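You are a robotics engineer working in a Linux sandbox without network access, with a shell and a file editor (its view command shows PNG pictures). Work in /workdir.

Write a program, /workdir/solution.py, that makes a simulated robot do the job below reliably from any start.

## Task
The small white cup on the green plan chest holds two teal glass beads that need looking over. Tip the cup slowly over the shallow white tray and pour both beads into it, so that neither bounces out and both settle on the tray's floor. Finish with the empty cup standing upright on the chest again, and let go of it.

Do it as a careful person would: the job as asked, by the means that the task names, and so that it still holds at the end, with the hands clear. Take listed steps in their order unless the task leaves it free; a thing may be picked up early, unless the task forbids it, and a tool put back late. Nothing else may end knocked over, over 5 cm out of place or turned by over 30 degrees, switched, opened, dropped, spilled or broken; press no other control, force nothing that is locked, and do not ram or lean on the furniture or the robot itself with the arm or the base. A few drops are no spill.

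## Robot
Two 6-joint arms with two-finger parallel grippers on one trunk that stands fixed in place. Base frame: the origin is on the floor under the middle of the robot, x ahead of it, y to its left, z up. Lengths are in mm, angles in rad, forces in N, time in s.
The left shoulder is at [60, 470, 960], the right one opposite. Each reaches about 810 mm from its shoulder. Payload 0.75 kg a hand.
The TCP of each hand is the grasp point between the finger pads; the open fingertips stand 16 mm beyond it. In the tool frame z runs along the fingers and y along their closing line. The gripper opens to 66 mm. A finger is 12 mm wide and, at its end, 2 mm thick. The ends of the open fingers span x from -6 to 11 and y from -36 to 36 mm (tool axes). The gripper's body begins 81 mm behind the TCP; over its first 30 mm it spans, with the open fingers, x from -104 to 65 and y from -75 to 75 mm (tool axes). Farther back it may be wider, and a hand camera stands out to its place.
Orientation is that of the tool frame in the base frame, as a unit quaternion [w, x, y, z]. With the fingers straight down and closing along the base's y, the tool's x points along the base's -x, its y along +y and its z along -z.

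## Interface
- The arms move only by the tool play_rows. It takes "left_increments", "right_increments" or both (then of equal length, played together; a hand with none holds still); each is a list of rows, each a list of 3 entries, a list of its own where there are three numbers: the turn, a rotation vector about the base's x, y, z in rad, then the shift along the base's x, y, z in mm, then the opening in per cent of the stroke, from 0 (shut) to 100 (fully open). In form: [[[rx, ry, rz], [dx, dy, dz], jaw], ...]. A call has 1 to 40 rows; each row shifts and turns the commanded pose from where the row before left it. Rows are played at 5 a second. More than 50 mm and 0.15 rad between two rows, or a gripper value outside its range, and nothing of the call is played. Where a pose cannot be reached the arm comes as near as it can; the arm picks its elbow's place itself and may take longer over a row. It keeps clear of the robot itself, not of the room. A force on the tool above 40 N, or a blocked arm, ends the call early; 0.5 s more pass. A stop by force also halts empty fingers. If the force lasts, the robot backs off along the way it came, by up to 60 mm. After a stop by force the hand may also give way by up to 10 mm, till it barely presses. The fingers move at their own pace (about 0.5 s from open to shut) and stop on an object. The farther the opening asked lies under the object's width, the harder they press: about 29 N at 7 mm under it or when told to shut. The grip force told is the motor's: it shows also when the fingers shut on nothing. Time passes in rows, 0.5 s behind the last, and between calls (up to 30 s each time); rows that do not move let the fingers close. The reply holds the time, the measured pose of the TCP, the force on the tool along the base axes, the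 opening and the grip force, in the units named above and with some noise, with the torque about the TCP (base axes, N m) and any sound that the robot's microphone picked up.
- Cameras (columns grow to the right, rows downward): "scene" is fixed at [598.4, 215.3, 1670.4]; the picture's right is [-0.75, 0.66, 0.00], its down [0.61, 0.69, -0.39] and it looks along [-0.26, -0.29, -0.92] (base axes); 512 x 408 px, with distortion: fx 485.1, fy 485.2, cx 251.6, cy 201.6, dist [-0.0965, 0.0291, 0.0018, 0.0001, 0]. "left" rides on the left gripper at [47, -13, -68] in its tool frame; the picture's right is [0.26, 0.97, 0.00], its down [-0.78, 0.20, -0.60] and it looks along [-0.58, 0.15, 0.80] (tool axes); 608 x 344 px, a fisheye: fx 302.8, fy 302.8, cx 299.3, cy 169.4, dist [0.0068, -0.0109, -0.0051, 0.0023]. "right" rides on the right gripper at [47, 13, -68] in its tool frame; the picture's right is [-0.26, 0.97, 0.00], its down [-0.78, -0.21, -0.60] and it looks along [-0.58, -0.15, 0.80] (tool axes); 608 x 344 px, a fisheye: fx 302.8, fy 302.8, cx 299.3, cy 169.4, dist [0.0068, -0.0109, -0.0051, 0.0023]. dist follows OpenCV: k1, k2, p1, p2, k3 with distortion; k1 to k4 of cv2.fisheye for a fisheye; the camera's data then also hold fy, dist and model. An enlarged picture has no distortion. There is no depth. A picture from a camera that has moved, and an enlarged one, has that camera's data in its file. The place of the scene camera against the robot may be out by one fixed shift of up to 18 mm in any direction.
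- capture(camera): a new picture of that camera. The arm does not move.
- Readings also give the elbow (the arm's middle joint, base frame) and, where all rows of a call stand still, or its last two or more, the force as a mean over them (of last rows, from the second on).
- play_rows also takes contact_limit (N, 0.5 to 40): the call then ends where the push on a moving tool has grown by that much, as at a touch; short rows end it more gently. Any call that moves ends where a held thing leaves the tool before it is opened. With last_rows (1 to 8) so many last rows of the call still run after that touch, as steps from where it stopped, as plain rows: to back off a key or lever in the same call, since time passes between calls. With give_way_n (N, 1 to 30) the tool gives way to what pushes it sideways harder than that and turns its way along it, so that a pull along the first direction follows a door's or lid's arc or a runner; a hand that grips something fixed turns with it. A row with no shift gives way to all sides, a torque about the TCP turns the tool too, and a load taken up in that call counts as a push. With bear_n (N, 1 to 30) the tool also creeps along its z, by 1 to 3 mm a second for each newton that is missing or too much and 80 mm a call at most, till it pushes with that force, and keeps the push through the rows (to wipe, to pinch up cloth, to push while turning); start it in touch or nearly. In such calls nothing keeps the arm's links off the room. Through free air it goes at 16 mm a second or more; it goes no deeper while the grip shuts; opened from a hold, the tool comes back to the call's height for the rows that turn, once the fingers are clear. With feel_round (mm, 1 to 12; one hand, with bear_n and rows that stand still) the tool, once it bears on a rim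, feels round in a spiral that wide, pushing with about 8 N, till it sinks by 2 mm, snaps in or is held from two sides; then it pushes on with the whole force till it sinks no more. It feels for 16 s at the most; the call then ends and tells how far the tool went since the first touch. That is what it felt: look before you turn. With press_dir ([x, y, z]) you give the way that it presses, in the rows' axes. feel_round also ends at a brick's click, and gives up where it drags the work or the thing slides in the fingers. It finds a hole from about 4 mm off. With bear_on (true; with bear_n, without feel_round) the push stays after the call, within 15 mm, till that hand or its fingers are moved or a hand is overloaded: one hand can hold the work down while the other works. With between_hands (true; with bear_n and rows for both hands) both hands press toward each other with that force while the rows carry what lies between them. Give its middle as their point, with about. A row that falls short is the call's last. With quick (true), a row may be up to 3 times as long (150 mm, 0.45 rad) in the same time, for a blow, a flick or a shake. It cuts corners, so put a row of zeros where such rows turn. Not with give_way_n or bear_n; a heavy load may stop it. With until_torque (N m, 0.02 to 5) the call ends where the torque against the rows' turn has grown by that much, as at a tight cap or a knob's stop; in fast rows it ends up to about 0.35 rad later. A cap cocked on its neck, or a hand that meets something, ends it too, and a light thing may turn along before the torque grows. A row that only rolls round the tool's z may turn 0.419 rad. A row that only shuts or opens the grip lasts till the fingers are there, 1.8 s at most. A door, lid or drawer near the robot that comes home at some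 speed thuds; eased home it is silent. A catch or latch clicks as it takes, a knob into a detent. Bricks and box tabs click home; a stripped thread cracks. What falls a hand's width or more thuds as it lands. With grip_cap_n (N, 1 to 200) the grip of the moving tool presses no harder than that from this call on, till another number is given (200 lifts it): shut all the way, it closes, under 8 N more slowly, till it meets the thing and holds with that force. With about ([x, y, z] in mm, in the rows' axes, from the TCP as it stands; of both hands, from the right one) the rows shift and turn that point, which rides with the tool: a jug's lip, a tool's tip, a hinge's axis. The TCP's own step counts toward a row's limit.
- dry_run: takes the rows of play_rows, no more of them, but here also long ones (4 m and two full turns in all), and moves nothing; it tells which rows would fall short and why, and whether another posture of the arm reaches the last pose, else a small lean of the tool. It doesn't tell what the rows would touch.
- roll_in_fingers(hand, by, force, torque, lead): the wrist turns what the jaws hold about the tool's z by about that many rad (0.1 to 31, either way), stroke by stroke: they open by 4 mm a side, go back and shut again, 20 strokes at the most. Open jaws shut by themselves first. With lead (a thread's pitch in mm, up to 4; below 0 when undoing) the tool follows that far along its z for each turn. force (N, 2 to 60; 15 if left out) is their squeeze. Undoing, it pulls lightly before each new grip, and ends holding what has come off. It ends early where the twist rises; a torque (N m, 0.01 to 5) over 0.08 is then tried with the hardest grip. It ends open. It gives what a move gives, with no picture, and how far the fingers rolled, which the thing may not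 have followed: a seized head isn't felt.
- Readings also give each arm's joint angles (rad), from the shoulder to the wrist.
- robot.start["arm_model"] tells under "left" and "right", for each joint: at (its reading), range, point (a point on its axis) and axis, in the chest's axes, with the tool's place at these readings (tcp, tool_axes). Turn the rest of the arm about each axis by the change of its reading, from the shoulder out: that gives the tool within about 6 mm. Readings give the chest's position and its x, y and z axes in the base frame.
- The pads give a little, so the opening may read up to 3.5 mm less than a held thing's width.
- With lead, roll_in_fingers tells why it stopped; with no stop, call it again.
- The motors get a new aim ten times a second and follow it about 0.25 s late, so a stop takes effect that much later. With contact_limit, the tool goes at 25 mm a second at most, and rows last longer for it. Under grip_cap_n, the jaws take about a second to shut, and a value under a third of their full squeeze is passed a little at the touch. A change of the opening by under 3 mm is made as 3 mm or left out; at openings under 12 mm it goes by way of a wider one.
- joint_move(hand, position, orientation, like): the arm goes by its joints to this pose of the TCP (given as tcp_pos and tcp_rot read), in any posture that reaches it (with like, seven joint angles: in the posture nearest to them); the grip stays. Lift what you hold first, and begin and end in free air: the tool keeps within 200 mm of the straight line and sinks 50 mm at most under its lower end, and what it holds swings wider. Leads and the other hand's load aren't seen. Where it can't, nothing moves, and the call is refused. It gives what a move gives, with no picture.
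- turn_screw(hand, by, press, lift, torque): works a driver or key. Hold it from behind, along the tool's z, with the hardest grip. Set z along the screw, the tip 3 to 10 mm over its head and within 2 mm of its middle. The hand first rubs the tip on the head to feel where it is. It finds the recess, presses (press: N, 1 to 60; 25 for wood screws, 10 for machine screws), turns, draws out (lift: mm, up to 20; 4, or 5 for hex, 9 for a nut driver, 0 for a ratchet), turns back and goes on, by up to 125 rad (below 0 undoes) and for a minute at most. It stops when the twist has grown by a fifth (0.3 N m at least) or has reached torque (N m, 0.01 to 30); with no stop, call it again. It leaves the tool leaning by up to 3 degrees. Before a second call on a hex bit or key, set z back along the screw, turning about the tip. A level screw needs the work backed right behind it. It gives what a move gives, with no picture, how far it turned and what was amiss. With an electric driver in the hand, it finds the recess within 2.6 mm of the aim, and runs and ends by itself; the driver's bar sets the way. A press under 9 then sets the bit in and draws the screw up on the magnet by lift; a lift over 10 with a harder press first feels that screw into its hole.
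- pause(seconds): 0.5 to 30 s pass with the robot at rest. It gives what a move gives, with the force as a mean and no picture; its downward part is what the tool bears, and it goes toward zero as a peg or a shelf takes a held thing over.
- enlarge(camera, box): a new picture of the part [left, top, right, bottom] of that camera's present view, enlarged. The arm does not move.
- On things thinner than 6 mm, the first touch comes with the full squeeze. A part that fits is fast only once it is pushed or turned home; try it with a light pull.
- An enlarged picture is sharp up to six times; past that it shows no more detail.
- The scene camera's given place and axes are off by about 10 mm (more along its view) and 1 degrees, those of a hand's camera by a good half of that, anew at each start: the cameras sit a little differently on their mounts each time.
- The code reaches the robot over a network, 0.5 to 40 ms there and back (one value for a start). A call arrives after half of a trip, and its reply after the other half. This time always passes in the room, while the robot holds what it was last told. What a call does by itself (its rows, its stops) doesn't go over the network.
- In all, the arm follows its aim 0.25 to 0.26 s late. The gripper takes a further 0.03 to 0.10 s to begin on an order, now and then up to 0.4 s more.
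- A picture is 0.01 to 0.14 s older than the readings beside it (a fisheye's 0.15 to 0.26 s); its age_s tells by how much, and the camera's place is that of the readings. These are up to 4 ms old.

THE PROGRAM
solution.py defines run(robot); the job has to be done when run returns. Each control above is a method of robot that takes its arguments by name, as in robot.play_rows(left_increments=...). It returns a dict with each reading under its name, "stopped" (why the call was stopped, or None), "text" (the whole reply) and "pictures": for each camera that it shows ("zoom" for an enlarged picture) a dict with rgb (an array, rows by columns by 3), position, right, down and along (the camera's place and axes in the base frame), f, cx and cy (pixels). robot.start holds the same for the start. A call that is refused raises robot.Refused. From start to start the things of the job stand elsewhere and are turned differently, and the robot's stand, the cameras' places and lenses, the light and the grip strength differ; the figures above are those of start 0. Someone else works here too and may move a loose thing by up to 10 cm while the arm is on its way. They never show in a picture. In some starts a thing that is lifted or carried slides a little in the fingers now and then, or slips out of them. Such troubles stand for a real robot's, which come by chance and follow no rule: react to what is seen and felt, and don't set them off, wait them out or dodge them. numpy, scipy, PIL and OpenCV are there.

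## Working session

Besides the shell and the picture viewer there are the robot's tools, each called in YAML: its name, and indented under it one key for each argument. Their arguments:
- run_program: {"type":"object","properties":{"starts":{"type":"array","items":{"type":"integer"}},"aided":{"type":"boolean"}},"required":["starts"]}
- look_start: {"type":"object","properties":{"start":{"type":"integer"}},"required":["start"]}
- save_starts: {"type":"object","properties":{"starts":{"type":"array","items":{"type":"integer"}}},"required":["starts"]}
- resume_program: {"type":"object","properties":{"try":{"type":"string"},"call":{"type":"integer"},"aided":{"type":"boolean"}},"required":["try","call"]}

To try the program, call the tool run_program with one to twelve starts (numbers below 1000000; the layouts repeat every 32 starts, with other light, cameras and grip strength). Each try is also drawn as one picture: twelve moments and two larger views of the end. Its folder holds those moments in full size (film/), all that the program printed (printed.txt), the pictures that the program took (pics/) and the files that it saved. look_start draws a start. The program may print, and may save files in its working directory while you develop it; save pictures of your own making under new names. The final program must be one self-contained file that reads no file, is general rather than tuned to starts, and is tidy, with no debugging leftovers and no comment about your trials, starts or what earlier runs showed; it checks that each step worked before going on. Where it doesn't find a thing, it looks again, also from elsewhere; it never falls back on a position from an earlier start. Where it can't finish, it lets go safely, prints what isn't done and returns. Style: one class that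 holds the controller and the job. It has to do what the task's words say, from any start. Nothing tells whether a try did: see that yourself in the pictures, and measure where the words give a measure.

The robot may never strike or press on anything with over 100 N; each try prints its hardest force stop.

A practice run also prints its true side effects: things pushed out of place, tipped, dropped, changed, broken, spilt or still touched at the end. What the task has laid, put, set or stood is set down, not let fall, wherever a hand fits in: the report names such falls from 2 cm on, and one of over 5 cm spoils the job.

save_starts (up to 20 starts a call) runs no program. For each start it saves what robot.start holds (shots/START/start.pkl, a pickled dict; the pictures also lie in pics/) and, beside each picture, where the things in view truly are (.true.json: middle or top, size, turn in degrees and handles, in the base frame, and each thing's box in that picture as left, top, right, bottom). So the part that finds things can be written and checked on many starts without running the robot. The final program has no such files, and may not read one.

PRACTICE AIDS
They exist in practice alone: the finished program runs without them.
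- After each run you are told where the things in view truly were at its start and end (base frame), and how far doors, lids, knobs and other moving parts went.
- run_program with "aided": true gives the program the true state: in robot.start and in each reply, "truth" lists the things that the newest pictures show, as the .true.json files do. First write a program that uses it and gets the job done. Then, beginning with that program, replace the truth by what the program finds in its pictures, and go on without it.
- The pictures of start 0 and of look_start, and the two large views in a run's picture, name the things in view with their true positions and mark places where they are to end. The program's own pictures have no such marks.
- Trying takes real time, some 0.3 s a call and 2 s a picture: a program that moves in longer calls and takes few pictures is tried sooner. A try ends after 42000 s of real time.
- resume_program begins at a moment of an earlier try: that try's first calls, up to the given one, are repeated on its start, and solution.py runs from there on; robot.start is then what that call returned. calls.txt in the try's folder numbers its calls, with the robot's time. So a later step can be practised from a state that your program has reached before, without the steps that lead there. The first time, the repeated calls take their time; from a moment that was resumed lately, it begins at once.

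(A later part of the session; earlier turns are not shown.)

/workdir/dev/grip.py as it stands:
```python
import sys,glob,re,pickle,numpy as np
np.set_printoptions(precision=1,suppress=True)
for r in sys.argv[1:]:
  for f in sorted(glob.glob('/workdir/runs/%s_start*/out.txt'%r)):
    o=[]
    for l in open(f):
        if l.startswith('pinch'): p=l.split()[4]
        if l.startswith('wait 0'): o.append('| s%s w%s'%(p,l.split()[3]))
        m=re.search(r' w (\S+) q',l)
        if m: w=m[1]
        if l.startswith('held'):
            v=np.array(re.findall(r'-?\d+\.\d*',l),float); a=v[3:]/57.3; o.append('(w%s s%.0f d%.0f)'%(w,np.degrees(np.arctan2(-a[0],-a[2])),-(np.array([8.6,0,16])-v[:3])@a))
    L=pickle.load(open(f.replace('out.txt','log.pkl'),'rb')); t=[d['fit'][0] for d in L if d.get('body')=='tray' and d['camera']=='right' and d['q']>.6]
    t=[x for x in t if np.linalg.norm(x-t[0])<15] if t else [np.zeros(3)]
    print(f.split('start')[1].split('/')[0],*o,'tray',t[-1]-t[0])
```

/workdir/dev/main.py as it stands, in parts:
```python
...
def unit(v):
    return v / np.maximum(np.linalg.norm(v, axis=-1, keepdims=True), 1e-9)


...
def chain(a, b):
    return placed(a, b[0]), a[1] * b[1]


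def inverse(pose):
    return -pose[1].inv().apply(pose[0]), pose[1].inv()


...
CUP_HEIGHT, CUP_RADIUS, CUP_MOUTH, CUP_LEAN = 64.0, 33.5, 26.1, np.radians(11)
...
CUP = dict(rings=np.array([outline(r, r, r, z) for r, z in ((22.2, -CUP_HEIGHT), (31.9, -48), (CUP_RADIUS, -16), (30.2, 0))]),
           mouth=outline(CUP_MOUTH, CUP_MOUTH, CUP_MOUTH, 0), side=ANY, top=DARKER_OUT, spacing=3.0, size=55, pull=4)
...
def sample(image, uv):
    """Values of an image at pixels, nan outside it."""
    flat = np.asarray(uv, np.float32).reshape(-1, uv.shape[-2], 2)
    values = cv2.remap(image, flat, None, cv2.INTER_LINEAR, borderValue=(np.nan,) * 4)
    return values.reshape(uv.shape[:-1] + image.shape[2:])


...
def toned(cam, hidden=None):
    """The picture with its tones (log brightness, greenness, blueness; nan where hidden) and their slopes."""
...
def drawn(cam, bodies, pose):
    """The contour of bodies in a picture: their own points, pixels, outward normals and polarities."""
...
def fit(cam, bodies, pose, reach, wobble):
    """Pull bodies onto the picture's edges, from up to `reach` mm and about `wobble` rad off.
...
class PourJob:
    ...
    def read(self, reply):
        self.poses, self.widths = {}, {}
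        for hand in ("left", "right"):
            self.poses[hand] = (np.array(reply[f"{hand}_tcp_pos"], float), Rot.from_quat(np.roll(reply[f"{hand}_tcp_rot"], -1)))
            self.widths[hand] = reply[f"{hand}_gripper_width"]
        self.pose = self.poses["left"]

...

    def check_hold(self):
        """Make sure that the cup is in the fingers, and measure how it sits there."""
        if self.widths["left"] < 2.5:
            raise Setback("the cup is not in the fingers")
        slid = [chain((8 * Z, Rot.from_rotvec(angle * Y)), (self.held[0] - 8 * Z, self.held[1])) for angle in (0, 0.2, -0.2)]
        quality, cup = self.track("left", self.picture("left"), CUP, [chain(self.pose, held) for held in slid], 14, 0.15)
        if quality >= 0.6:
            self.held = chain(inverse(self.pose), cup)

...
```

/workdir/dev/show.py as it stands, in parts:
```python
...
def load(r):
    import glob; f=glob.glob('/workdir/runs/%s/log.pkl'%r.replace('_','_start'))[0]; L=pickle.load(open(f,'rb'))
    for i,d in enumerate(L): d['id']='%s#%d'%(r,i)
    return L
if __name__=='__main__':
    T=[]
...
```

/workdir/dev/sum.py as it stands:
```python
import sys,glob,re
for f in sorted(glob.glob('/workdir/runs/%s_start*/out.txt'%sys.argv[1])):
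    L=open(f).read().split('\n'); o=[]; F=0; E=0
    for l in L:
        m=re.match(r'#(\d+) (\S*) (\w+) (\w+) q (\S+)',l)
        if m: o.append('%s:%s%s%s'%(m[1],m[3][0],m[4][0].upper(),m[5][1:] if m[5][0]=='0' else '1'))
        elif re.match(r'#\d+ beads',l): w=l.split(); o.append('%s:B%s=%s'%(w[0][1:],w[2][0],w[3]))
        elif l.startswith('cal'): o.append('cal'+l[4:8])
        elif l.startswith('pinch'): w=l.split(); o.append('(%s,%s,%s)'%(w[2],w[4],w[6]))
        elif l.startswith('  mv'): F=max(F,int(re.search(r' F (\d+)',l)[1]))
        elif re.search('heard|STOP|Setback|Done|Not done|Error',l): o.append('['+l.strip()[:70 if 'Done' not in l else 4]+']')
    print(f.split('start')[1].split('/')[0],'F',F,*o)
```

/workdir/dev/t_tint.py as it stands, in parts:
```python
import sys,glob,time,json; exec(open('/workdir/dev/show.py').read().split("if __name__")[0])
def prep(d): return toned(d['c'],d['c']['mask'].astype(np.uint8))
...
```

run_program:
  starts: [130,133,143,146,148,150,151,152,153,154]
  aided: true

```text
start 130: the program ran to its end; ended at 100 s after 63 calls; force stops 0; side effects: none; picture: runs/016_start130/film.png
truly, at the start (base frame, mm): glazed cup middle [629.0, 106.0, 808.0], turned 45.0 degrees; developing tray middle [456.0, -57.0, 801.0], turned -135.0 degrees; barrel bead middle [623.0, 100.0, 787.0], turned 45.0 degrees; light box power switch middle [439.0, -213.0, 789.0], turned to -0.0 degrees (shut 0.0, open 50.0)
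truly, at the end (base frame, mm): glazed cup middle [631.0, 102.0, 808.0], turned 56.0 degrees; developing tray middle [456.0, -57.0, 801.0], turned -135.0 degrees; barrel bead middle [458.0, 46.0, 787.0], turned -99.0 degrees; barrel bead middle [417.0, -108.0, 785.0], turned -95.0 degrees; light box power switch middle [439.0, -213.0, 789.0], turned to -0.0 degrees (shut 0.0, open 50.0); record player speed dial middle [806.0, 134.0, 857.0], turned to 0.0 degrees (shut 0.0, open 60.0); plan chest prints drawer middle [743.0, 63.0, 702.0], slid to 0.0 (shut 0.0, open 403.0); tracing sheet middle [608.0, -226.0, 812.0], turned 45.0 degrees; light box middle [608.0, -226.0, 793.0], turned -135.0 degrees
truly, parts that move: light box power switch turns from 0 (shut) to 50 (open) degrees: -0 at the start, -0 to -0 on the way, -0 at the end; record player speed dial turns from 0 (shut) to 60 (open) degrees: 0 at the start, 0 to 0 on the way, 0 at the end; plan chest prints drawer slides from 0 (shut) to 403 (open) mm: 0 at the start, 0 to 0 on the way, 0 at the end; plan chest postcards drawer slides from 0 (shut) to 403 (open) mm: 0 at the start, 0 to 0 on the way, 0 at the end; record player cue lever turns from 0 (shut) to 50 (open) degrees: 0 at the start, 0 to 0 on the way, 0 at the end; record player tone arm turns from 0 (shut) to 32 (open) degrees: 0 at the start, 0 to 0 on the way, 0 at the end; plan chest paintings drawer slides from 0 (shut) to 403 (open) mm: 0 at the start, 0 to 0 on the way, 0 at the end; record player platter turns from 0 (shut) to 360 (open) degrees: 0 at the start, 0 to 0 on the way, 0 at the end

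start 133: the program ran to its end; ended at 89 s after 62 calls; force stops 0; side effects: none; picture: runs/016_start133/film.png
truly, at the start (base frame, mm): glazed cup middle [629.0, 106.0, 808.0], turned 45.0 degrees; developing tray middle [495.0, -7.0, 801.0], turned 47.0 degrees; barrel bead middle [636.0, 112.0, 787.0], turned 45.0 degrees; barrel bead middle [623.0, 100.0, 787.0], turned 45.0 degrees; light box power switch middle [439.0, -213.0, 789.0], turned to -0.0 degrees (shut 0.0, open 50.0); tracing sheet middle [608.0, -226.0, 812.0], turned 45.0 degrees
truly, at the end (base frame, mm): glazed cup middle [632.0, 104.0, 808.0], turned 58.0 degrees; developing tray middle [495.0, -7.0, 801.0], turned 47.0 degrees; barrel bead middle [519.0, 33.0, 787.0], turned 147.0 degrees; barrel bead middle [513.0, -90.0, 785.0], turned 84.0 degrees; light box power switch middle [439.0, -213.0, 789.0], turned to -0.0 degrees (shut 0.0, open 50.0); record player speed dial middle [806.0, 134.0, 857.0], turned to 0.0 degrees (shut 0.0, open 60.0); tracing sheet middle [608.0, -226.0, 812.0], turned 45.0 degrees; light box middle [608.0, -226.0, 793.0], turned -135.0 degrees; plan chest prints drawer middle [743.0, 63.0, 702.0], slid to 0.0 (shut 0.0, open 403.0)
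truly, parts that move: light box power switch turns from 0 (shut) to 50 (open) degrees: -0 at the start, -0 to -0 on the way, -0 at the end; record player speed dial turns from 0 (shut) to 60 (open) degrees: 0 at the start, 0 to 0 on the way, 0 at the end; plan chest prints drawer slides from 0 (shut) to 403 (open) mm: 0 at the start, 0 to 0 on the way, 0 at the end; plan chest postcards drawer slides from 0 (shut) to 403 (open) mm: 0 at the start, 0 to 0 on the way, 0 at the end; record player cue lever turns from 0 (shut) to 50 (open) degrees: 0 at the start, 0 to 0 on the way, 0 at the end; record player tone arm turns from 0 (shut) to 32 (open) degrees: 0 at the start, 0 to 0 on the way, 0 at the end; record player platter turns from 0 (shut) to 360 (open) degrees: 0 at the start, 0 to 0 on the way, 0 at the end; plan chest paintings drawer slides from 0 (shut) to 403 (open) mm: 0 at the start, 0 to 0 on the way, 0 at the end

start 143: the program ran to its end; ended at 99 s after 72 calls; force stops 0; side effects: none; picture: runs/016_start143/film.png
truly, at the start (base frame, mm): glazed cup middle [629.0, 106.0, 808.0], turned 45.0 degrees; developing tray middle [443.0, -55.0, 801.0], turned -127.0 degrees; barrel bead middle [623.0, 100.0, 787.0], turned 45.0 degrees; light box power switch middle [439.0, -213.0, 789.0], turned to -0.0 degrees (shut 0.0, open 50.0)
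truly, at the end (base frame, mm): glazed cup middle [634.0, 109.0, 808.0], turned 43.0 degrees; developing tray middle [443.0, -55.0, 801.0], turned -127.0 degrees; barrel bead middle [365.0, -46.0, 787.0], turned -1.0 degrees; barrel bead middle [359.0, -111.0, 787.0], turned 12.0 degrees; light box power switch middle [439.0, -213.0, 789.0], turned to -0.0 degrees (shut 0.0, open 50.0); tracing sheet middle [608.0, -226.0, 812.0], turned 45.0 degrees
truly, parts that move: light box power switch turns from 0 (shut) to 50 (open) degrees: -0 at the start, -0 to -0 on the way, -0 at the end; record player speed dial turns from 0 (shut) to 60 (open) degrees: 0 at the start, 0 to 0 on the way, 0 at the end; plan chest prints drawer slides from 0 (shut) to 403 (open) mm: 0 at the start, 0 to 0 on the way, 0 at the end; plan chest postcards drawer slides from 0 (shut) to 403 (open) mm: 0 at the start, 0 to 0 on the way, 0 at the end; record player cue lever turns from 0 (shut) to 50 (open) degrees: 0 at the start, 0 to 0 on the way, 0 at the end; record player tone arm turns from 0 (shut) to 32 (open) degrees: 0 at the start, 0 to 0 on the way, 0 at the end; plan chest paintings drawer slides from 0 (shut) to 403 (open) mm: 0 at the start, 0 to 0 on the way, 0 at the end; record player platter turns from 0 (shut) to 360 (open) degrees: 0 at the start, 0 to 0 on the way, 0 at the end

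start 146: the program ran to its end; ended at 380 s after 258 calls; force stops 0; side effects: none; picture: runs/016_start146/film.png
truly, at the start (base frame, mm): glazed cup middle [629.0, 106.0, 808.0], turned 45.0 degrees; developing tray middle [456.0, -43.0, 801.0], turned -141.0 degrees; barrel bead middle [636.0, 112.0, 787.0], turned 45.0 degrees; barrel bead middle [623.0, 100.0, 787.0], turned 45.0 degrees; light box power switch middle [439.0, -213.0, 789.0], turned to -0.0 degrees (shut 0.0, open 50.0)
truly, at the end (base frame, mm): glazed cup middle [635.0, 108.0, 808.0], turned 64.0 degrees; developing tray middle [456.0, -43.0, 801.0], turned -141.0 degrees; barrel bead middle [352.0, -68.0, 785.0], turned 133.0 degrees; barrel bead middle [403.0, -79.0, 787.0], turned -143.0 degrees; record player speed dial middle [806.0, 134.0, 857.0], turned to 0.0 degrees (shut 0.0, open 60.0); light box power switch middle [439.0, -213.0, 789.0], turned to -0.0 degrees (shut 0.0, open 50.0); plan chest prints drawer middle [743.0, 63.0, 702.0], slid to 0.0 (shut 0.0, open 403.0); tracing sheet middle [608.0, -226.0, 812.0], turned 45.0 degrees; light box middle [608.0, -226.0, 793.0], turned -135.0 degrees
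truly, parts that move: light box power switch turns from 0 (shut) to 50 (open) degrees: -0 at the start, -0 to -0 on the way, -0 at the end; record player speed dial turns from 0 (shut) to 60 (open) degrees: 0 at the start, 0 to 0 on the way, 0 at the end; plan chest prints drawer slides from 0 (shut) to 403 (open) mm: 0 at the start, 0 to 0 on the way, 0 at the end; plan chest postcards drawer slides from 0 (shut) to 403 (open) mm: 0 at the start, 0 to 0 on the way, 0 at the end; record player cue lever turns from 0 (shut) to 50 (open) degrees: 0 at the start, 0 to 0 on the way, 0 at the end; record player tone arm turns from 0 (shut) to 32 (open) degrees: 0 at the start, 0 to 0 on the way, 0 at the end; plan chest paintings drawer slides from 0 (shut) to 403 (open) mm: 0 at the start, 0 to 0 on the way, 0 at the end; record player platter turns from 0 (shut) to 360 (open) degrees: 0 at the start, 0 to 0 on the way, 0 at the end

start 148: the program ran to its end; ended at 91 s after 62 calls; force stops 0; side effects: none; picture: runs/016_start148/film.png
truly, at the start (base frame, mm): glazed cup middle [629.0, 106.0, 808.0], turned 45.0 degrees; developing tray middle [471.0, -30.0, 801.0], turned 51.0 degrees; barrel bead middle [623.0, 100.0, 787.0], turned 45.0 degrees; light box power switch middle [439.0, -213.0, 789.0], turned to -0.0 degrees (shut 0.0, open 50.0)
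truly, at the end (base frame, mm): glazed cup middle [633.0, 106.0, 808.0], turned 56.0 degrees; developing tray middle [471.0, -30.0, 801.0], turned 51.0 degrees; barrel bead middle [426.0, 14.0, 785.0], turned -168.0 degrees; barrel bead middle [454.0, 12.0, 785.0], turned -156.0 degrees; light box power switch middle [439.0, -213.0, 789.0], turned to -0.0 degrees (shut 0.0, open 50.0); record player speed dial middle [806.0, 134.0, 857.0], turned to 0.0 degrees (shut 0.0, open 60.0); tracing sheet middle [608.0, -226.0, 812.0], turned 45.0 degrees; light box middle [608.0, -226.0, 793.0], turned -135.0 degrees; plan chest prints drawer middle [743.0, 63.0, 702.0], slid to 0.0 (shut 0.0, open 403.0)
truly, parts that move: light box power switch turns from 0 (shut) to 50 (open) degrees: -0 at the start, -0 to -0 on the way, -0 at the end; record player speed dial turns from 0 (shut) to 60 (open) degrees: 0 at the start, 0 to 0 on the way, 0 at the end; plan chest prints drawer slides from 0 (shut) to 403 (open) mm: 0 at the start, 0 to 0 on the way, 0 at the end; plan chest postcards drawer slides from 0 (shut) to 403 (open) mm: 0 at the start, 0 to 0 on the way, 0 at the end; record player cue lever turns from 0 (shut) to 50 (open) degrees: 0 at the start, 0 to 0 on the way, 0 at the end; record player tone arm turns from 0 (shut) to 32 (open) degrees: 0 at the start, 0 to 0 on the way, 0 at the end; plan chest paintings drawer slides from 0 (shut) to 403 (open) mm: 0 at the start, 0 to 0 on the way, 0 at the end; record player platter turns from 0 (shut) to 360 (open) degrees: 0 at the start, 0 to 0 on the way, 0 at the end

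start 150: the program ran to its end; ended at 95 s after 67 calls; force stops 0; side effects: none; picture: runs/016_start150/film.png
truly, at the start (base frame, mm): glazed cup middle [629.0, 106.0, 808.0], turned 45.0 degrees; developing tray middle [429.0, -47.0, 801.0], turned -134.0 degrees; barrel bead middle [623.0, 100.0, 787.0], turned 45.0 degrees; light box power switch middle [439.0, -213.0, 789.0], turned to -0.0 degrees (shut 0.0, open 50.0)
truly, at the end (base frame, mm): glazed cup middle [632.0, 98.0, 808.0], turned 59.0 degrees; developing tray middle [429.0, -47.0, 801.0], turned -134.0 degrees; barrel bead middle [384.0, -70.0, 787.0], turned 120.0 degrees; barrel bead middle [312.0, -64.0, 785.0], turned -33.0 degrees; light box power switch middle [439.0, -213.0, 789.0], turned to -0.0 degrees (shut 0.0, open 50.0); record player speed dial middle [806.0, 134.0, 857.0], turned to 0.0 degrees (shut 0.0, open 60.0); plan chest prints drawer middle [743.0, 63.0, 702.0], slid to 0.0 (shut 0.0, open 403.0); tracing sheet middle [608.0, -226.0, 812.0], turned 45.0 degrees; light box middle [608.0, -226.0, 793.0], turned -135.0 degrees
truly, parts that move: light box power switch turns from 0 (shut) to 50 (open) degrees: -0 at the start, -0 to -0 on the way, -0 at the end; record player speed dial turns from 0 (shut) to 60 (open) degrees: 0 at the start, 0 to 0 on the way, 0 at the end; plan chest prints drawer slides from 0 (shut) to 403 (open) mm: 0 at the start, 0 to 0 on the way, 0 at the end; plan chest postcards drawer slides from 0 (shut) to 403 (open) mm: 0 at the start, 0 to 0 on the way, 0 at the end; record player cue lever turns from 0 (shut) to 50 (open) degrees: 0 at the start, 0 to 0 on the way, 0 at the end; record player tone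 arm turns from 0 (shut) to 32 (open) degrees: 0 at the start, 0 to 0 on the way, 0 at the end; plan chest paintings drawer slides from 0 (shut) to 403 (open) mm: 0 at the start, 0 to 0 on the way, 0 at the end; record player platter turns from 0 (shut) to 360 (open) degrees: 0 at the start, 0 to 0 on the way, 0 at the end

start 151: the program ran to its end; ended at 86 s after 63 calls; force stops 0; side effects: none; picture: runs/016_start151/film.png
truly, at the start (base frame, mm): glazed cup middle [629.0, 106.0, 808.0], turned 45.0 degrees; developing tray middle [477.0, -23.0, 801.0], turned 41.0 degrees; barrel bead middle [623.0, 100.0, 787.0], turned 45.0 degrees; light box power switch middle [439.0, -213.0, 789.0], turned to -0.0 degrees (shut 0.0, open 50.0)
truly, at the end (base frame, mm): glazed cup middle [631.0, 108.0, 808.0], turned 61.0 degrees; developing tray middle [477.0, -23.0, 801.0], turned 41.0 degrees; barrel bead middle [468.0, 63.0, 787.0], turned 71.0 degrees; barrel bead middle [463.0, 23.0, 785.0], turned -42.0 degrees; light box power switch middle [439.0, -213.0, 789.0], turned to -0.0 degrees (shut 0.0, open 50.0); record player speed dial middle [806.0, 134.0, 857.0], turned to 0.0 degrees (shut 0.0, open 60.0); tracing sheet middle [608.0, -226.0, 812.0], turned 45.0 degrees; plan chest prints drawer middle [743.0, 63.0, 702.0], slid to 0.0 (shut 0.0, open 403.0); light box middle [608.0, -226.0, 793.0], turned -135.0 degrees
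truly, parts that move: light box power switch turns from 0 (shut) to 50 (open) degrees: -0 at the start, -0 to -0 on the way, -0 at the end; record player speed dial turns from 0 (shut) to 60 (open) degrees: 0 at the start, 0 to 0 on the way, 0 at the end; plan chest prints drawer slides from 0 (shut) to 403 (open) mm: 0 at the start, 0 to 0 on the way, 0 at the end; plan chest postcards drawer slides from 0 (shut) to 403 (open) mm: 0 at the start, 0 to 0 on the way, 0 at the end; record player cue lever turns from 0 (shut) to 50 (open) degrees: 0 at the start, 0 to 0 on the way, 0 at the end; record player tone arm turns from 0 (shut) to 32 (open) degrees: 0 at the start, 0 to 0 on the way, 0 at the end; record player platter turns from 0 (shut) to 360 (open) degrees: 0 at the start, 0 to 0 on the way, 0 at the end; plan chest paintings drawer slides from 0 (shut) to 403 (open) mm: 0 at the start, 0 to 0 on the way, 0 at the end

start 152: the program ran to its end; ended at 90 s after 63 calls; force stops 0; side effects: none; picture: runs/016_start152/film.png
truly, at the start (base frame, mm): glazed cup middle [629.0, 106.0, 808.0], turned 45.0 degrees; developing tray middle [501.0, -1.0, 801.0], turned 40.0 degrees; barrel bead middle [623.0, 100.0, 787.0], turned 45.0 degrees; light box power switch middle [439.0, -213.0, 789.0], turned to -0.0 degrees (shut 0.0, open 50.0)
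truly, at the end (base frame, mm): glazed cup middle [631.0, 103.0, 808.0], turned 56.0 degrees; developing tray middle [501.0, -1.0, 801.0], turned 40.0 degrees; barrel bead middle [482.0, 77.0, 787.0], turned 142.0 degrees; barrel bead middle [464.0, 48.0, 785.0], turned -165.0 degrees; light box power switch middle [439.0, -213.0, 789.0], turned to -0.0 degrees (shut 0.0, open 50.0); record player speed dial middle [806.0, 134.0, 857.0], turned to 0.0 degrees (shut 0.0, open 60.0); tracing sheet middle [608.0, -226.0, 812.0], turned 45.0 degrees; light box middle [608.0, -226.0, 793.0], turned -135.0 degrees; plan chest prints drawer middle [743.0, 63.0, 702.0], slid to 0.0 (shut 0.0, open 403.0)
truly, parts that move: light box power switch turns from 0 (shut) to 50 (open) degrees: -0 at the start, -0 to -0 on the way, -0 at the end; record player speed dial turns from 0 (shut) to 60 (open) degrees: 0 at the start, 0 to 0 on the way, 0 at the end; plan chest prints drawer slides from 0 (shut) to 403 (open) mm: 0 at the start, 0 to 0 on the way, 0 at the end; plan chest postcards drawer slides from 0 (shut) to 403 (open) mm: 0 at the start, 0 to 0 on the way, 0 at the end; record player cue lever turns from 0 (shut) to 50 (open) degrees: 0 at the start, 0 to 0 on the way, 0 at the end; record player tone arm turns from 0 (shut) to 32 (open) degrees: 0 at the start, 0 to 0 on the way, 0 at the end; plan chest paintings drawer slides from 0 (shut) to 403 (open) mm: 0 at the start, 0 to 0 on the way, 0 at the end; record player platter turns from 0 (shut) to 360 (open) degrees: 0 at the start, 0 to 0 on the way, 0 at the end

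start 153: the program ran to its end; ended at 90 s after 63 calls; force stops 0; side effects: none; picture: runs/016_start153/film.png
truly, at the start (base frame, mm): glazed cup middle [629.0, 106.0, 808.0], turned 45.0 degrees; developing tray middle [488.0, 10.0, 801.0], turned -136.0 degrees; barrel bead middle [636.0, 112.0, 787.0], turned 45.0 degrees; barrel bead middle [623.0, 100.0, 787.0], turned 45.0 degrees; light box power switch middle [439.0, -213.0, 789.0], turned to -0.0 degrees (shut 0.0, open 50.0)
truly, at the end (base frame, mm): glazed cup middle [677.0, 40.0, 808.0], turned 46.0 degrees; developing tray middle [488.0, 10.0, 801.0], turned -136.0 degrees; barrel bead middle [473.0, 66.0, 787.0], turned 59.0 degrees; barrel bead middle [450.0, 59.0, 787.0], turned -170.0 degrees; light box power switch middle [439.0, -213.0, 789.0], turned to -0.0 degrees (shut 0.0, open 50.0); record player speed dial middle [806.0, 134.0, 857.0], turned to 0.0 degrees (shut 0.0, open 60.0); tracing sheet middle [608.0, -226.0, 812.0], turned 45.0 degrees; plan chest prints drawer middle [743.0, 63.0, 702.0], slid to 0.0 (shut 0.0, open 403.0); light box middle [608.0, -226.0, 793.0], turned -135.0 degrees
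truly, parts that move: light box power switch turns from 0 (shut) to 50 (open) degrees: -0 at the start, -0 to -0 on the way, -0 at the end; record player speed dial turns from 0 (shut) to 60 (open) degrees: 0 at the start, 0 to 0 on the way, 0 at the end; plan chest prints drawer slides from 0 (shut) to 403 (open) mm: 0 at the start, 0 to 0 on the way, 0 at the end; plan chest postcards drawer slides from 0 (shut) to 403 (open) mm: 0 at the start, 0 to 0 on the way, 0 at the end; record player cue lever turns from 0 (shut) to 50 (open) degrees: 0 at the start, 0 to 0 on the way, 0 at the end; record player tone arm turns from 0 (shut) to 32 (open) degrees: 0 at the start, 0 to 0 on the way, 0 at the end; plan chest paintings drawer slides from 0 (shut) to 403 (open) mm: 0 at the start, 0 to 0 on the way, 0 at the end; record player platter turns from 0 (shut) to 360 (open) degrees: 0 at the start, 0 to 0 on the way, 0 at the end

start 154: the program ran to its end; ended at 93 s after 63 calls; force stops 0; side effects: none; picture: runs/016_start154/film.png
truly, at the start (base frame, mm): glazed cup middle [629.0, 106.0, 808.0], turned 45.0 degrees; developing tray middle [478.0, -25.0, 801.0], turned -144.0 degrees; barrel bead middle [636.0, 112.0, 787.0], turned 45.0 degrees; barrel bead middle [623.0, 100.0, 787.0], turned 45.0 degrees; light box power switch middle [439.0, -213.0, 789.0], turned to -0.0 degrees (shut 0.0, open 50.0); tracing sheet middle [608.0, -226.0, 812.0], turned 45.0 degrees
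truly, at the end (base frame, mm): glazed cup middle [631.0, 105.0, 808.0], turned 60.0 degrees; developing tray middle [478.0, -25.0, 801.0], turned -144.0 degrees; barrel bead middle [417.0, -70.0, 785.0], turned -54.0 degrees; barrel bead middle [401.0, -52.0, 785.0], turned 45.0 degrees; light box power switch middle [439.0, -213.0, 789.0], turned to -0.0 degrees (shut 0.0, open 50.0); record player speed dial middle [806.0, 134.0, 857.0], turned to 0.0 degrees (shut 0.0, open 60.0); tracing sheet middle [608.0, -226.0, 812.0], turned 45.0 degrees; light box middle [608.0, -226.0, 793.0], turned -135.0 degrees; plan chest prints drawer middle [743.0, 63.0, 702.0], slid to 0.0 (shut 0.0, open 403.0)
truly, parts that move: light box power switch turns from 0 (shut) to 50 (open) degrees: -0 at the start, -0 to -0 on the way, -0 at the end; record player speed dial turns from 0 (shut) to 60 (open) degrees: 0 at the start, 0 to 0 on the way, 0 at the end; plan chest prints drawer slides from 0 (shut) to 403 (open) mm: 0 at the start, 0 to 0 on the way, 0 at the end; plan chest postcards drawer slides from 0 (shut) to 403 (open) mm: 0 at the start, 0 to 0 on the way, 0 at the end; record player cue lever turns from 0 (shut) to 50 (open) degrees: 0 at the start, 0 to 0 on the way, 0 at the end; record player tone arm turns from 0 (shut) to 32 (open) degrees: 0 at the start, 0 to 0 on the way, 0 at the end; plan chest paintings drawer slides from 0 (shut) to 403 (open) mm: 0 at the start, 0 to 0 on the way, 0 at the end; record player platter turns from 0 (shut) to 360 (open) degrees: 0 at the start, 0 to 0 on the way, 0 at the end
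```

```bash
cd /workdir; python dev/sum.py 016; python dev/grip.py 016
```

```text
130 F 28 0:sC.98 1:sT.86 cal0.99 2:lC1 3:rT.70 4:rC.84 (26,48,-35) 5:lC.77 (22,48,-35) 6:lC.77 7:lC.74 8:lC.83 9:rT.64 10:rC.75 [heard: thud, thud] 11:lC.70 12:lC.89 13:rT.79 14:Br=2 [Done]
133 F 31 0:sC.98 1:sT.98 cal0.98 2:lC1 3:rT.81 4:rC.77 (22,48,-30) 5:lC.76 (26,48,-30) 6:lC.76 7:lC.84 8:lC.84 9:rT.70 10:rC.85 [heard: thud, thud] 11:lC.79 12:lC.88 13:rT.81 14:Br=2 [Done]
143 F 25 0:sC1 1:sT.85 cal0.99 2:lC1 3:rT.94 4:rC.91 (22,48,-35) 5:lC.82 (22,48,-35) 6:lC.78 7:lC.75 8:lC.79 9:rT.65 10:rC.76 [heard: thud, thud] 11:lC.69 12:lC.87 13:rT.90 14:Br=1 15:sT.65 16:Bs=1 17:lT.86 18:Bl=2 [Done]
146 F 31 0:sC.98 1:sT.96 cal0.96 2:lC1 3:rT.95 4:rC.92 (26,48,-35) 5:lC.83 (22,48,-35) 6:lC.71 7:lC.77 8:lC.72 9:rT.79 10:rC.40 11:rC.44 12:sT.91 13:sC.44 14:sC.40 [Setback: the cup and the tray are not to be seen together] 15:lC.72 16:rT.78 17:rC.43 18:rC.49 19:sT.91 20:sC.48 21:sC.41 [Setback: the cup and the tray are not to be seen together] 22:lC.62 23:rT.84 24:rC.52 25:rC.54 26:sT.91 27:sC.50 28:sC.43 [Setback: the cup and the tray are not to be seen together] 29:lC.56 30:rT.80 31:rC.50 32:rC.47 33:sT.91 34:sC.45 35:sC.47 [Setback: the cup and the tray are not to be seen together] 36:lC.65 37:rT.82 38:rC.44 39:rC.52 40:sT.92 41:sC.48 42:sC.49 [Setback: the cup and the tray are not to be seen together] 43:lC.63 44:rT.83 45:rC.45 46:rC.46 47:sT.91 48:sC.47 49:sC.50 [Setback: the cup and the tray are not to be seen together] 50:lC.70 51:rT.82 52:rC.51 53:rC.61 54:sT.92 55:sC.47 56:sC.45 57:lC.73 58:lC.73 59:rT.96 60:Br=0 61:sT.94 62:Bs=1 63:lT.79 64:Bl=1 65:sC.98 66:sT.96 67:lC1 68:rT.94 69:rC.93 (22,48,-35) 70:lC.78 (22,48,-35) 71:lC.68 72:lC.80 73:lC.80 74:rT.73 75:rC.77 [heard: thud] 76:lC.68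 77:lC.85 78:rT.97 79:Br=1 80:sT.94 81:Bs=2 [Done]
148 F 29 0:sC.98 1:sT.95 cal0.98 2:lC1 3:rT.79 4:rC.89 (22,48,-34) 5:lC.86 (22,48,-34) 6:lC.81 7:lC.81 8:lC.87 9:rT.72 10:rC.72 [heard: thud, thud] 11:lC.81 12:lC.88 13:rT.80 14:Br=2 [Done]
150 F 29 0:sC1 1:sT.94 cal0.99 2:lC.96 3:rT.85 4:rC.91 (22,48,-35) 5:lC.79 (18,48,-35) 6:lC.62 7:lC.74 8:lC.78 9:rT.76 10:rC.89 [heard: thud, thud] 11:lC.73 12:lC.83 13:rT.92 14:Br=1 15:sT.79 16:Bs=2 [Done]
151 F 28 0:sC1 1:sT.99 cal0.92 2:lC.99 3:rT.95 4:rC.94 (26,48,-33) 5:lC.73 (26,48,-33) 6:lC.73 7:lC.92 8:lC.91 9:rT.69 10:rC.77 11:lC.83 12:lC.87 13:rT.88 14:Br=2 [Done]
152 F 29 0:sC.98 1:sT.86 cal0.98 2:lC.99 3:rT.77 4:rC.76 (18,46,-12) 5:lC.81 (18,46,-15) 6:lC.80 7:lC.86 8:lC.79 9:rT.67 10:rC.87 [heard: thud, thud] 11:lC.88 12:lC.91 13:rT.74 14:Br=2 [Done]
153 F 24 0:sC.99 1:sT.97 cal1.00 2:lC.98 3:rT.92 4:rC.78 (22,46,-10) 5:lC.78 (26,46,-0) 6:lC.76 7:lC.95 8:lC.79 9:rT.71 10:rC.80 [heard: thud, thud] 11:lC.86 12:lC.82 13:rT.84 14:Br=2 [Done]
154 F 30 0:sC1 1:sT.99 cal0.99 2:lC1 3:rT.82 4:rC.91 (22,48,-29) 5:lC.80 (22,48,-29) 6:lC.75 7:lC.82 8:lC.84 9:rT.73 10:rC.80 [heard: thud, thud] 11:lC.83 12:lC.89 13:rT.85 14:Br=2 [Done]
130 | s48 w8.2 (w5.1 s32 d15) (w5.1 s32 d17) (w5.1 s32 d15) tray [-0.5  0.1 -0.2]
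133 | s48 w7.9 (w5.8 s36 d14) (w5.8 s36 d16) (w5.8 s36 d14) tray [ 0.2 -0.1  0.3]
143 | s48 w9.3 (w7.0 s39 d14) (w6.1 s37 d14) (w3.2 s33 d13) tray [ 0.4 -0.6  0. ]
146 | s48 w8.2 (w5.8 s51 d10) (w5.8 s57 d6) (w5.8 s73 d8) (w5.8 s63 d4) (w5.4 s63 d4) (w5.4 s63 d12) (w5.4 s66 d10) (w5.4 s56 d9) (w5.4 s70 d10) | s48 w8.5 (w7.1 s48 d11) (w7.1 s45 d13) (w7.1 s43 d12) tray [-0.2  0.3  0.3]
148 | s48 w7.2 (w5.5 s37 d14) (w5.5 s38 d14) (w5.5 s37 d13) tray [-0.2 -0.   0. ]
150 | s48 w8.7 (w6.3 s36 d14) (w6.3 s38 d15) (w6.3 s37 d14) tray [-0.1  0.  -0.1]
151 | s48 w7.9 (w7.6 s45 d15) (w7.6 s47 d15) (w6.1 s35 d14) tray [ 0.2 -0.5  0.2]
152 | s46 w8.3 (w6.1 s36 d15) (w6.1 s36 d15) (w6.0 s36 d15) tray [ 0.2 -0.3 -0.4]
153 | s46 w8.3 (w8.1 s45 d18) (w7.8 s44 d18) (w7.5 s43 d17) tray [0.2 0.2 0.1]
154 | s48 w8.8 (w6.0 s36 d15) (w6.0 s36 d16) (w6.0 s36 d15) tray [-0.5  0.5 -0. ]
```

```bash
cd /workdir; python dev/show.py 016_146:7r,7,8,15,10 016_130:7r,7,8,11,10 016_151:7r,7,11,10,6 013_85:7r,7,8,14,6; grep "tip<pour \[" runs/016_start1{30,33,48,52}/out.txt | cut -c10-100; grep -A1 "^wait None" runs/016*/out.txt | grep -o "'glaz', [^)]*" | tr '\n' ' '
```

```text
start130/out.txt:  mv t54 tip<pour [428. -41. 927.] err [0.8 0.4 0.1] F 15 w 5.1 q [  96. -
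start130/out.txt:  mv t64 tip<pour [428. -41. 954.] err [-0.2  0.6 -2.2] F 16 w 5.1 q [  97
start130/out.txt:  mv t71 tip<pour [428. -41. 927.] err [0.8 2.5 4. ] F 18 w 5.1 q [  96. -
start133/out.txt:  mv t45 tip<pour [464.  -4. 926.] err [-1.  -0.7  2.1] F 16 w 5.8 q [  99
start133/out.txt:  mv t56 tip<pour [464.  -4. 942.] err [ 1.9  3.2 -1.2] F 16 w 5.8 q [  99
start133/out.txt:  mv t62 tip<pour [464.  -4. 926.] err [ 0.9 -1.1  3.8] F 20 w 5.8 q [  99
start148/out.txt:  mv t47 tip<pour [448. -17. 924.] err [0.7 1.2 0.3] F 17 w 5.5 q [ 100. -
start148/out.txt:  mv t58 tip<pour [448. -17. 932.] err [-0.1  0.9 -0.5] F 18 w 5.5 q [ 100
start148/out.txt:  mv t64 tip<pour [448. -17. 924.] err [1.5 2.6 4.3] F 17 w 5.5 q [ 100. -
start152/out.txt:  mv t48 tip<pour [463.  -1. 923.] err [1.2 1.3 0.9] F 16 w 6.0 q [ 100. -
start152/out.txt:  mv t59 tip<pour [463.  -1. 939.] err [ 0.4 -1.6 -0.6] F 15 w 6.0 q [ 100
start152/out.txt:  mv t65 tip<pour [463.  -1. 923.] err [1.8 3.6 0.2] F 15 w 6.0 q [ 100. -
'glaz', [463.0, -36.0, 985.0], 135 'glaz', [502.0, 15.0, 967.0], 133 'glaz', [447.0, -38.0, 959.0], 131 'glaz', [465.0, -57.0, 906.0], 113 'glaz', [461.0, -22.0, 993.0], 148 'glaz', [479.0, -14.0, 955.0], 131 'glaz', [439.0, -26.0, 950.0], 132 'glaz', [483.0, -3.0, 922.0], 131 'glaz', [511.0, 25.0, 964.0], 132 'glaz', [489.0, 27.0, 933.0], 135 'glaz', [487.0, -1.0, 972.0], 134 
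```

View /workdir/dev/m.png

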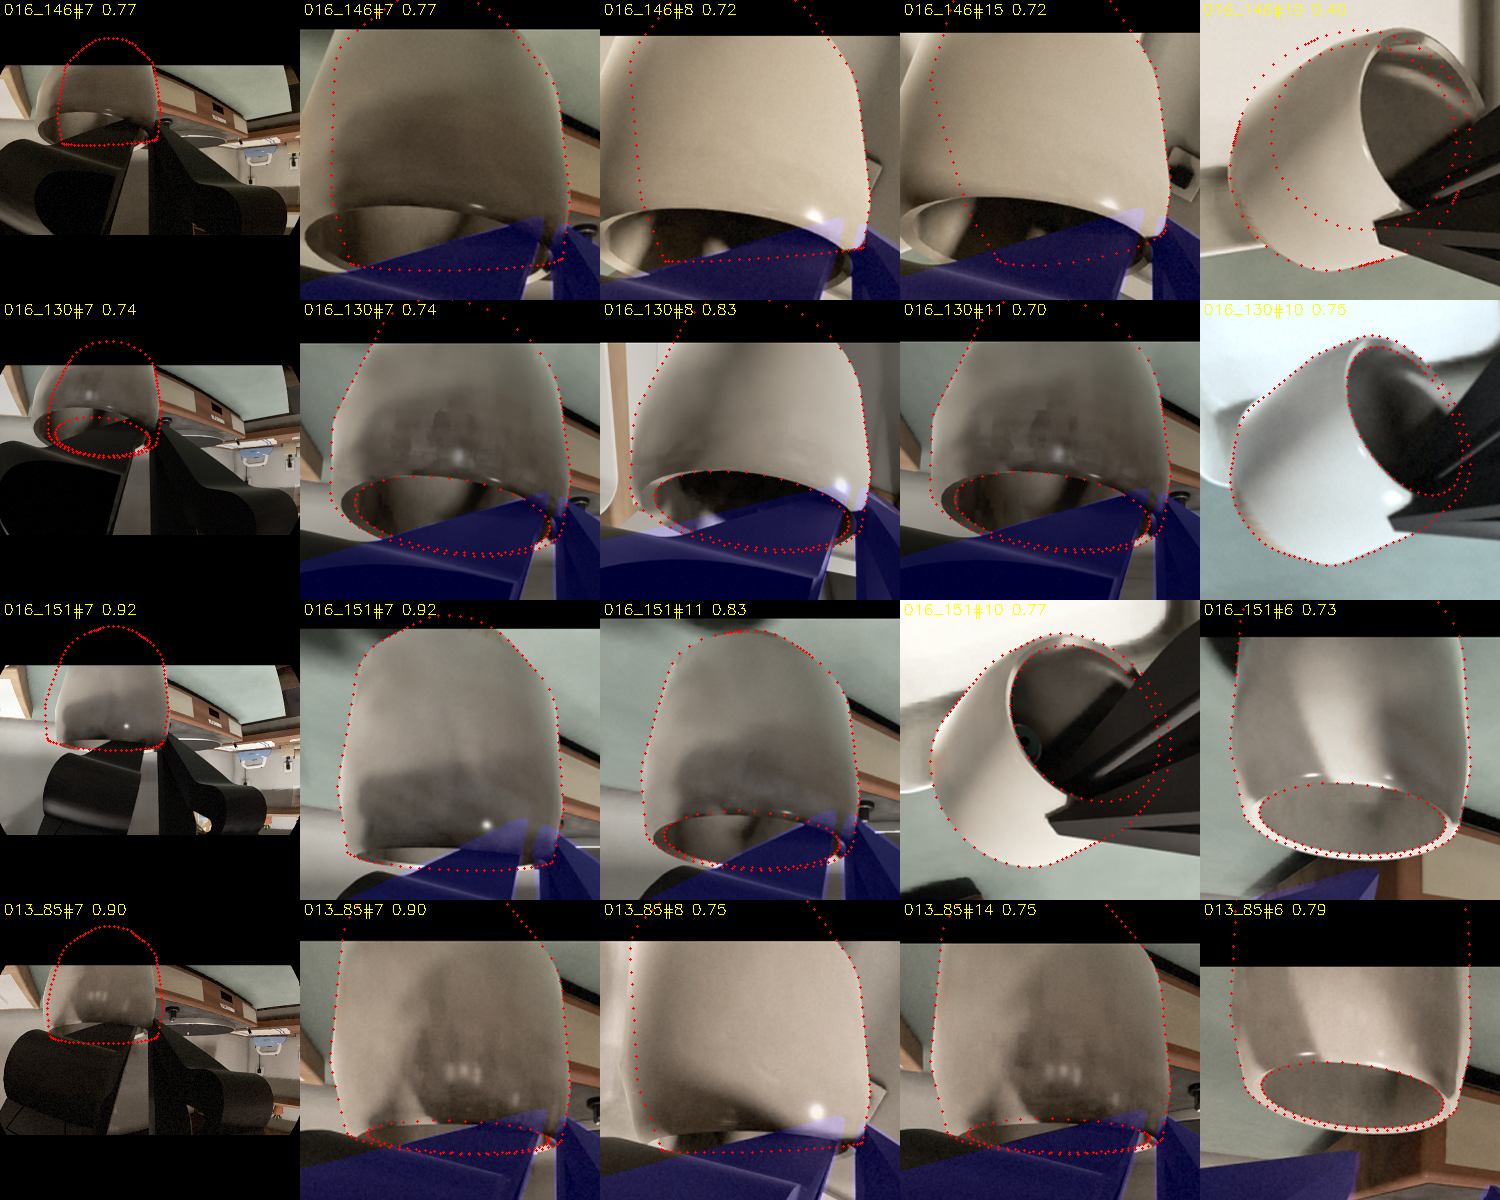

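```bash
cd /workdir; cat > dev/t_hold.py <<'E'
import sys,glob,time,json; exec(open('/workdir/dev/show.py').read().split("if __name__")[0])
from multiprocessing import Pool
def prep(d): return toned(d['c'],d['c']['mask'].astype(np.uint8))
def hold(slant,depth,ahead):
    normal=np.cos(CUP_LEAN)*Y+np.sin(CUP_LEAN)*Z; down=np.sin(CUP_LEAN)*Y-np.cos(CUP_LEAN)*Z
    along=np.cos(slant)*down+np.sin(slant)*X
    turn=Rot.from_matrix(np.column_stack([np.cross(normal,along),normal,along]))
    return inverse((CUP_MOUTH*Y+depth*down+ahead*X-turn.apply([8.6,0,16]),turn))
def desc(h):
    a=h[1].apply(Z); c=np.array([8.6,0,16])-h[0]; f=unit(np.cross(Y,a))
    return np.degrees(np.arctan2(-a[0],-a[2])),-c@a,c@f,np.degrees(np.arcsin(a[1])),h[0][1]
def job(a):
    n,i=a; d=load(n)[i]; cam=prep(d); out=[]; t=time.time()
    for s in range(26,60,5):
        for dep in (9,15):
            q,p=fit(cam,[CUP],chain(d['pose'],hold(np.radians(s),dep,10)),4,0.08)
            uv=drawn(cam,[CUP],p)[1]; vis=(~np.isnan(sample(cam['tones'],uv)[:,0])).sum(); on=q*max(vis,.45*len(uv))
            out.append((q,on,vis,desc(chain(inverse(d['pose']),p)),p))
    return n,i,out,desc(chain(inverse(d['pose']),d['fit'])),d['q'],time.time()-t
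if __name__=='__main__':
    J=[]
    for f in sorted(glob.glob('/workdir/runs/01[346]_start*/log.pkl')):
        n=f.split('/')[-2].replace('start',''); J+=[(n,i) for i,d in enumerate(load(n)) if d['tag'].startswith('check_hold')]
    with Pool(2) as P: R=P.map(job,J)
    pickle.dump(R,open('/workdir/dev/hold.pkl','wb'))
E
OMP_NUM_THREADS=1 python dev/t_hold.py; python - <<'E'
import pickle,numpy as np
R=pickle.load(open('/workdir/dev/hold.pkl','rb')); last=None; print(len(R),np.mean([r[5] for r in R]))
for n,i,out,old,q,t in R:
    b=max(out,key=lambda o:o[1]-.5*(o[2]-o[1]))
    if n!=last: print('\n'+n[2:],end=' '); last=n
    print('| %.2f %d:'%(b[0],b[1]),*['%.0f'%v for v in b[3]],('(old %.0f)'%old[0] if abs(old[0]-b[3][0])>3 else ''),end=' ')
E
```

```text
99 0.11578210435732446

3_33 | 0.46 19: 54 8 7 18 -27 (old 35) | 0.51 21: 54 11 8 18 -26 (old 35) | 0.57 33: 38 12 6 12 -28  
3_46 | 0.48 33: 40 14 5 12 -27  | 0.49 33: 40 13 6 12 -27  | 0.50 34: 37 12 7 13 -26  
3_51 | 0.89 62: 46 17 11 13 -23  | 0.91 64: 45 17 9 13 -23  | 0.93 66: 43 17 9 13 -23  
3_59 | 0.81 35: 47 18 11 11 -22  | 0.64 23: 59 13 10 15 -21 (old 47) | 0.88 37: 46 17 10 11 -23  
3_63 | 0.50 47: 37 17 4 10 -27  | 0.56 46: 40 15 2 11 -26  | 0.45 39: 36 16 5 12 -26  
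3_76 | 0.74 64: 38 14 3 9 -26  | 0.51 38: 41 15 7 11 -27  | 0.73 63: 38 14 3 10 -26  
3_85 | 0.75 51: 48 10 4 13 -26  | 0.70 30: 54 6 5 16 -26  | 0.74 49: 48 10 4 14 -26  
3_94 | 0.69 57: 45 9 4 13 -26  | 0.66 35: 52 10 2 14 -25 (old 48) | 0.63 53: 45 9 4 14 -26  
4_130 | 0.52 33: 32 16 8 9 -27 (old 48) | 0.51 33: 36 15 6 10 -26 (old 49) 
4_131 | 0.45 46: 33 16 7 10 -27 (old 40) | 0.72 73: 42 14 3 12 -26  | 0.49 50: 33 15 6 11 -26 (old 42) 
4_133 | 0.51 43: 35 15 7 11 -27 (old 39) | 0.65 30: 57 9 3 15 -26 (old 40) | 0.47 24: 45 13 10 14 -26 (old 39) 
4_134 | 0.45 43: 35 16 6 12 -27  | 0.51 45: 36 16 7 12 -27  | 0.44 37: 28 18 7 9 -27 (old 33) 
4_135 | 0.45 32: 40 11 7 13 -28 (old 33) | 0.51 38: 46 10 3 16 -26 (old 33) | 0.41 29: 38 14 5 11 -29 (old 33) 
4_136 | 0.54 39: 35 16 6 12 -26  | 0.70 29: 55 11 3 17 -25 (old 34) | 0.58 42: 34 16 7 10 -26  
4_137 | 0.49 35: 46 10 8 16 -27 (old 36) | 0.51 37: 44 13 1 14 -26 (old 37) | 0.58 43: 39 15 3 12 -26  | 0.45 34: 42 11 3 14 -26 (old 36) 
4_138 | 0.46 37: 43 11 2 13 -26 (old 36) | 0.81 69: 36 14 2 10 -28  | 0.55 28: 49 13 9 15 -27 (old 36) 
4_141 | 0.92 48: 44 17 10 11 -23  | 0.85 40: 44 17 9 11 -24  | 0.43 32: 38 13 7 14 -27 (old 32) 
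4_143 | 0.63 26: 57 9 11 11 -26 (old 54) | 0.97 40: 53 6 6 10 -26  | 0.56 19: 60 12 12 11 -25 (old 53) 
4_144 | 0.79 80: 39 12 2 11 -26  | 0.80 83: 40 13 2 10 -27  | 0.77 77: 40 12 2 11 -27  
4_145 | 0.56 55: 37 17 5 10 -27  | 0.58 36: 48 13 6 13 -26 (old 38) | 0.46 44: 36 15 7 12 -26  
6_130 | 0.51 34: 32 17 5 10 -27  | 0.56 34: 35 16 5 12 -27  | 0.48 31: 36 14 7 13 -26 (old 32) 
6_133 | 0.47 41: 36 16 5 12 -26  | 0.54 44: 37 16 6 12 -27  | 0.44 38: 37 15 5 13 -26  
6_143 | 0.48 32: 40 15 6 12 -26  | 0.57 38: 38 15 6 12 -27  | 0.45 30: 35 13 7 13 -26  
6_146 | 0.50 35: 33 16 6 11 -27 (old 51) | 0.57 37: 36 16 6 12 -27 (old 57) | 0.52 34: 36 15 6 12 -27 (old 73) | 0.55 36: 36 15 5 12 -27 (old 63) | 0.58 38: 36 15 6 12 -27 (old 72) | 0.58 38: 36 15 6 12 -27 (old 63) | 0.55 37: 36 15 6 12 -27 (old 66) | 0.64 42: 36 15 6 12 -27 (old 56) | 0.55 38: 33 16 6 11 -27 (old 70) | 0.65 27: 48 15 6 13 -26  | 0.72 30: 55 10 5 16 -25 (old 45) | 0.54 35: 42 14 9 12 -27  
6_148 | 0.60 50: 36 13 3 11 -26  | 0.89 71: 38 14 2 11 -27  | 0.50 39: 30 17 6 9 -28 (old 37) 
6_150 | 0.52 36: 38 16 6 12 -27  | 0.56 40: 28 18 4 7 -29 (old 38) | 0.49 34: 38 14 6 13 -27  
6_151 | 0.92 56: 45 15 9 11 -23  | 0.80 45: 45 16 8 10 -24  | 0.42 36: 30 18 6 8 -28 (old 35) 
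6_152 | 0.79 73: 35 14 2 11 -26  | 0.70 64: 36 15 1 11 -27  | 0.86 80: 36 15 2 11 -26  
6_153 | 0.77 35: 46 18 9 11 -23  | 0.84 36: 44 18 9 10 -25  | 0.81 36: 44 18 8 11 -23  
6_154 | 0.48 25: 47 14 7 15 -26 (old 36) | 0.49 39: 27 18 5 8 -29 (old 36) | 0.36 17: 50 13 8 16 -26 (old 36) 
```

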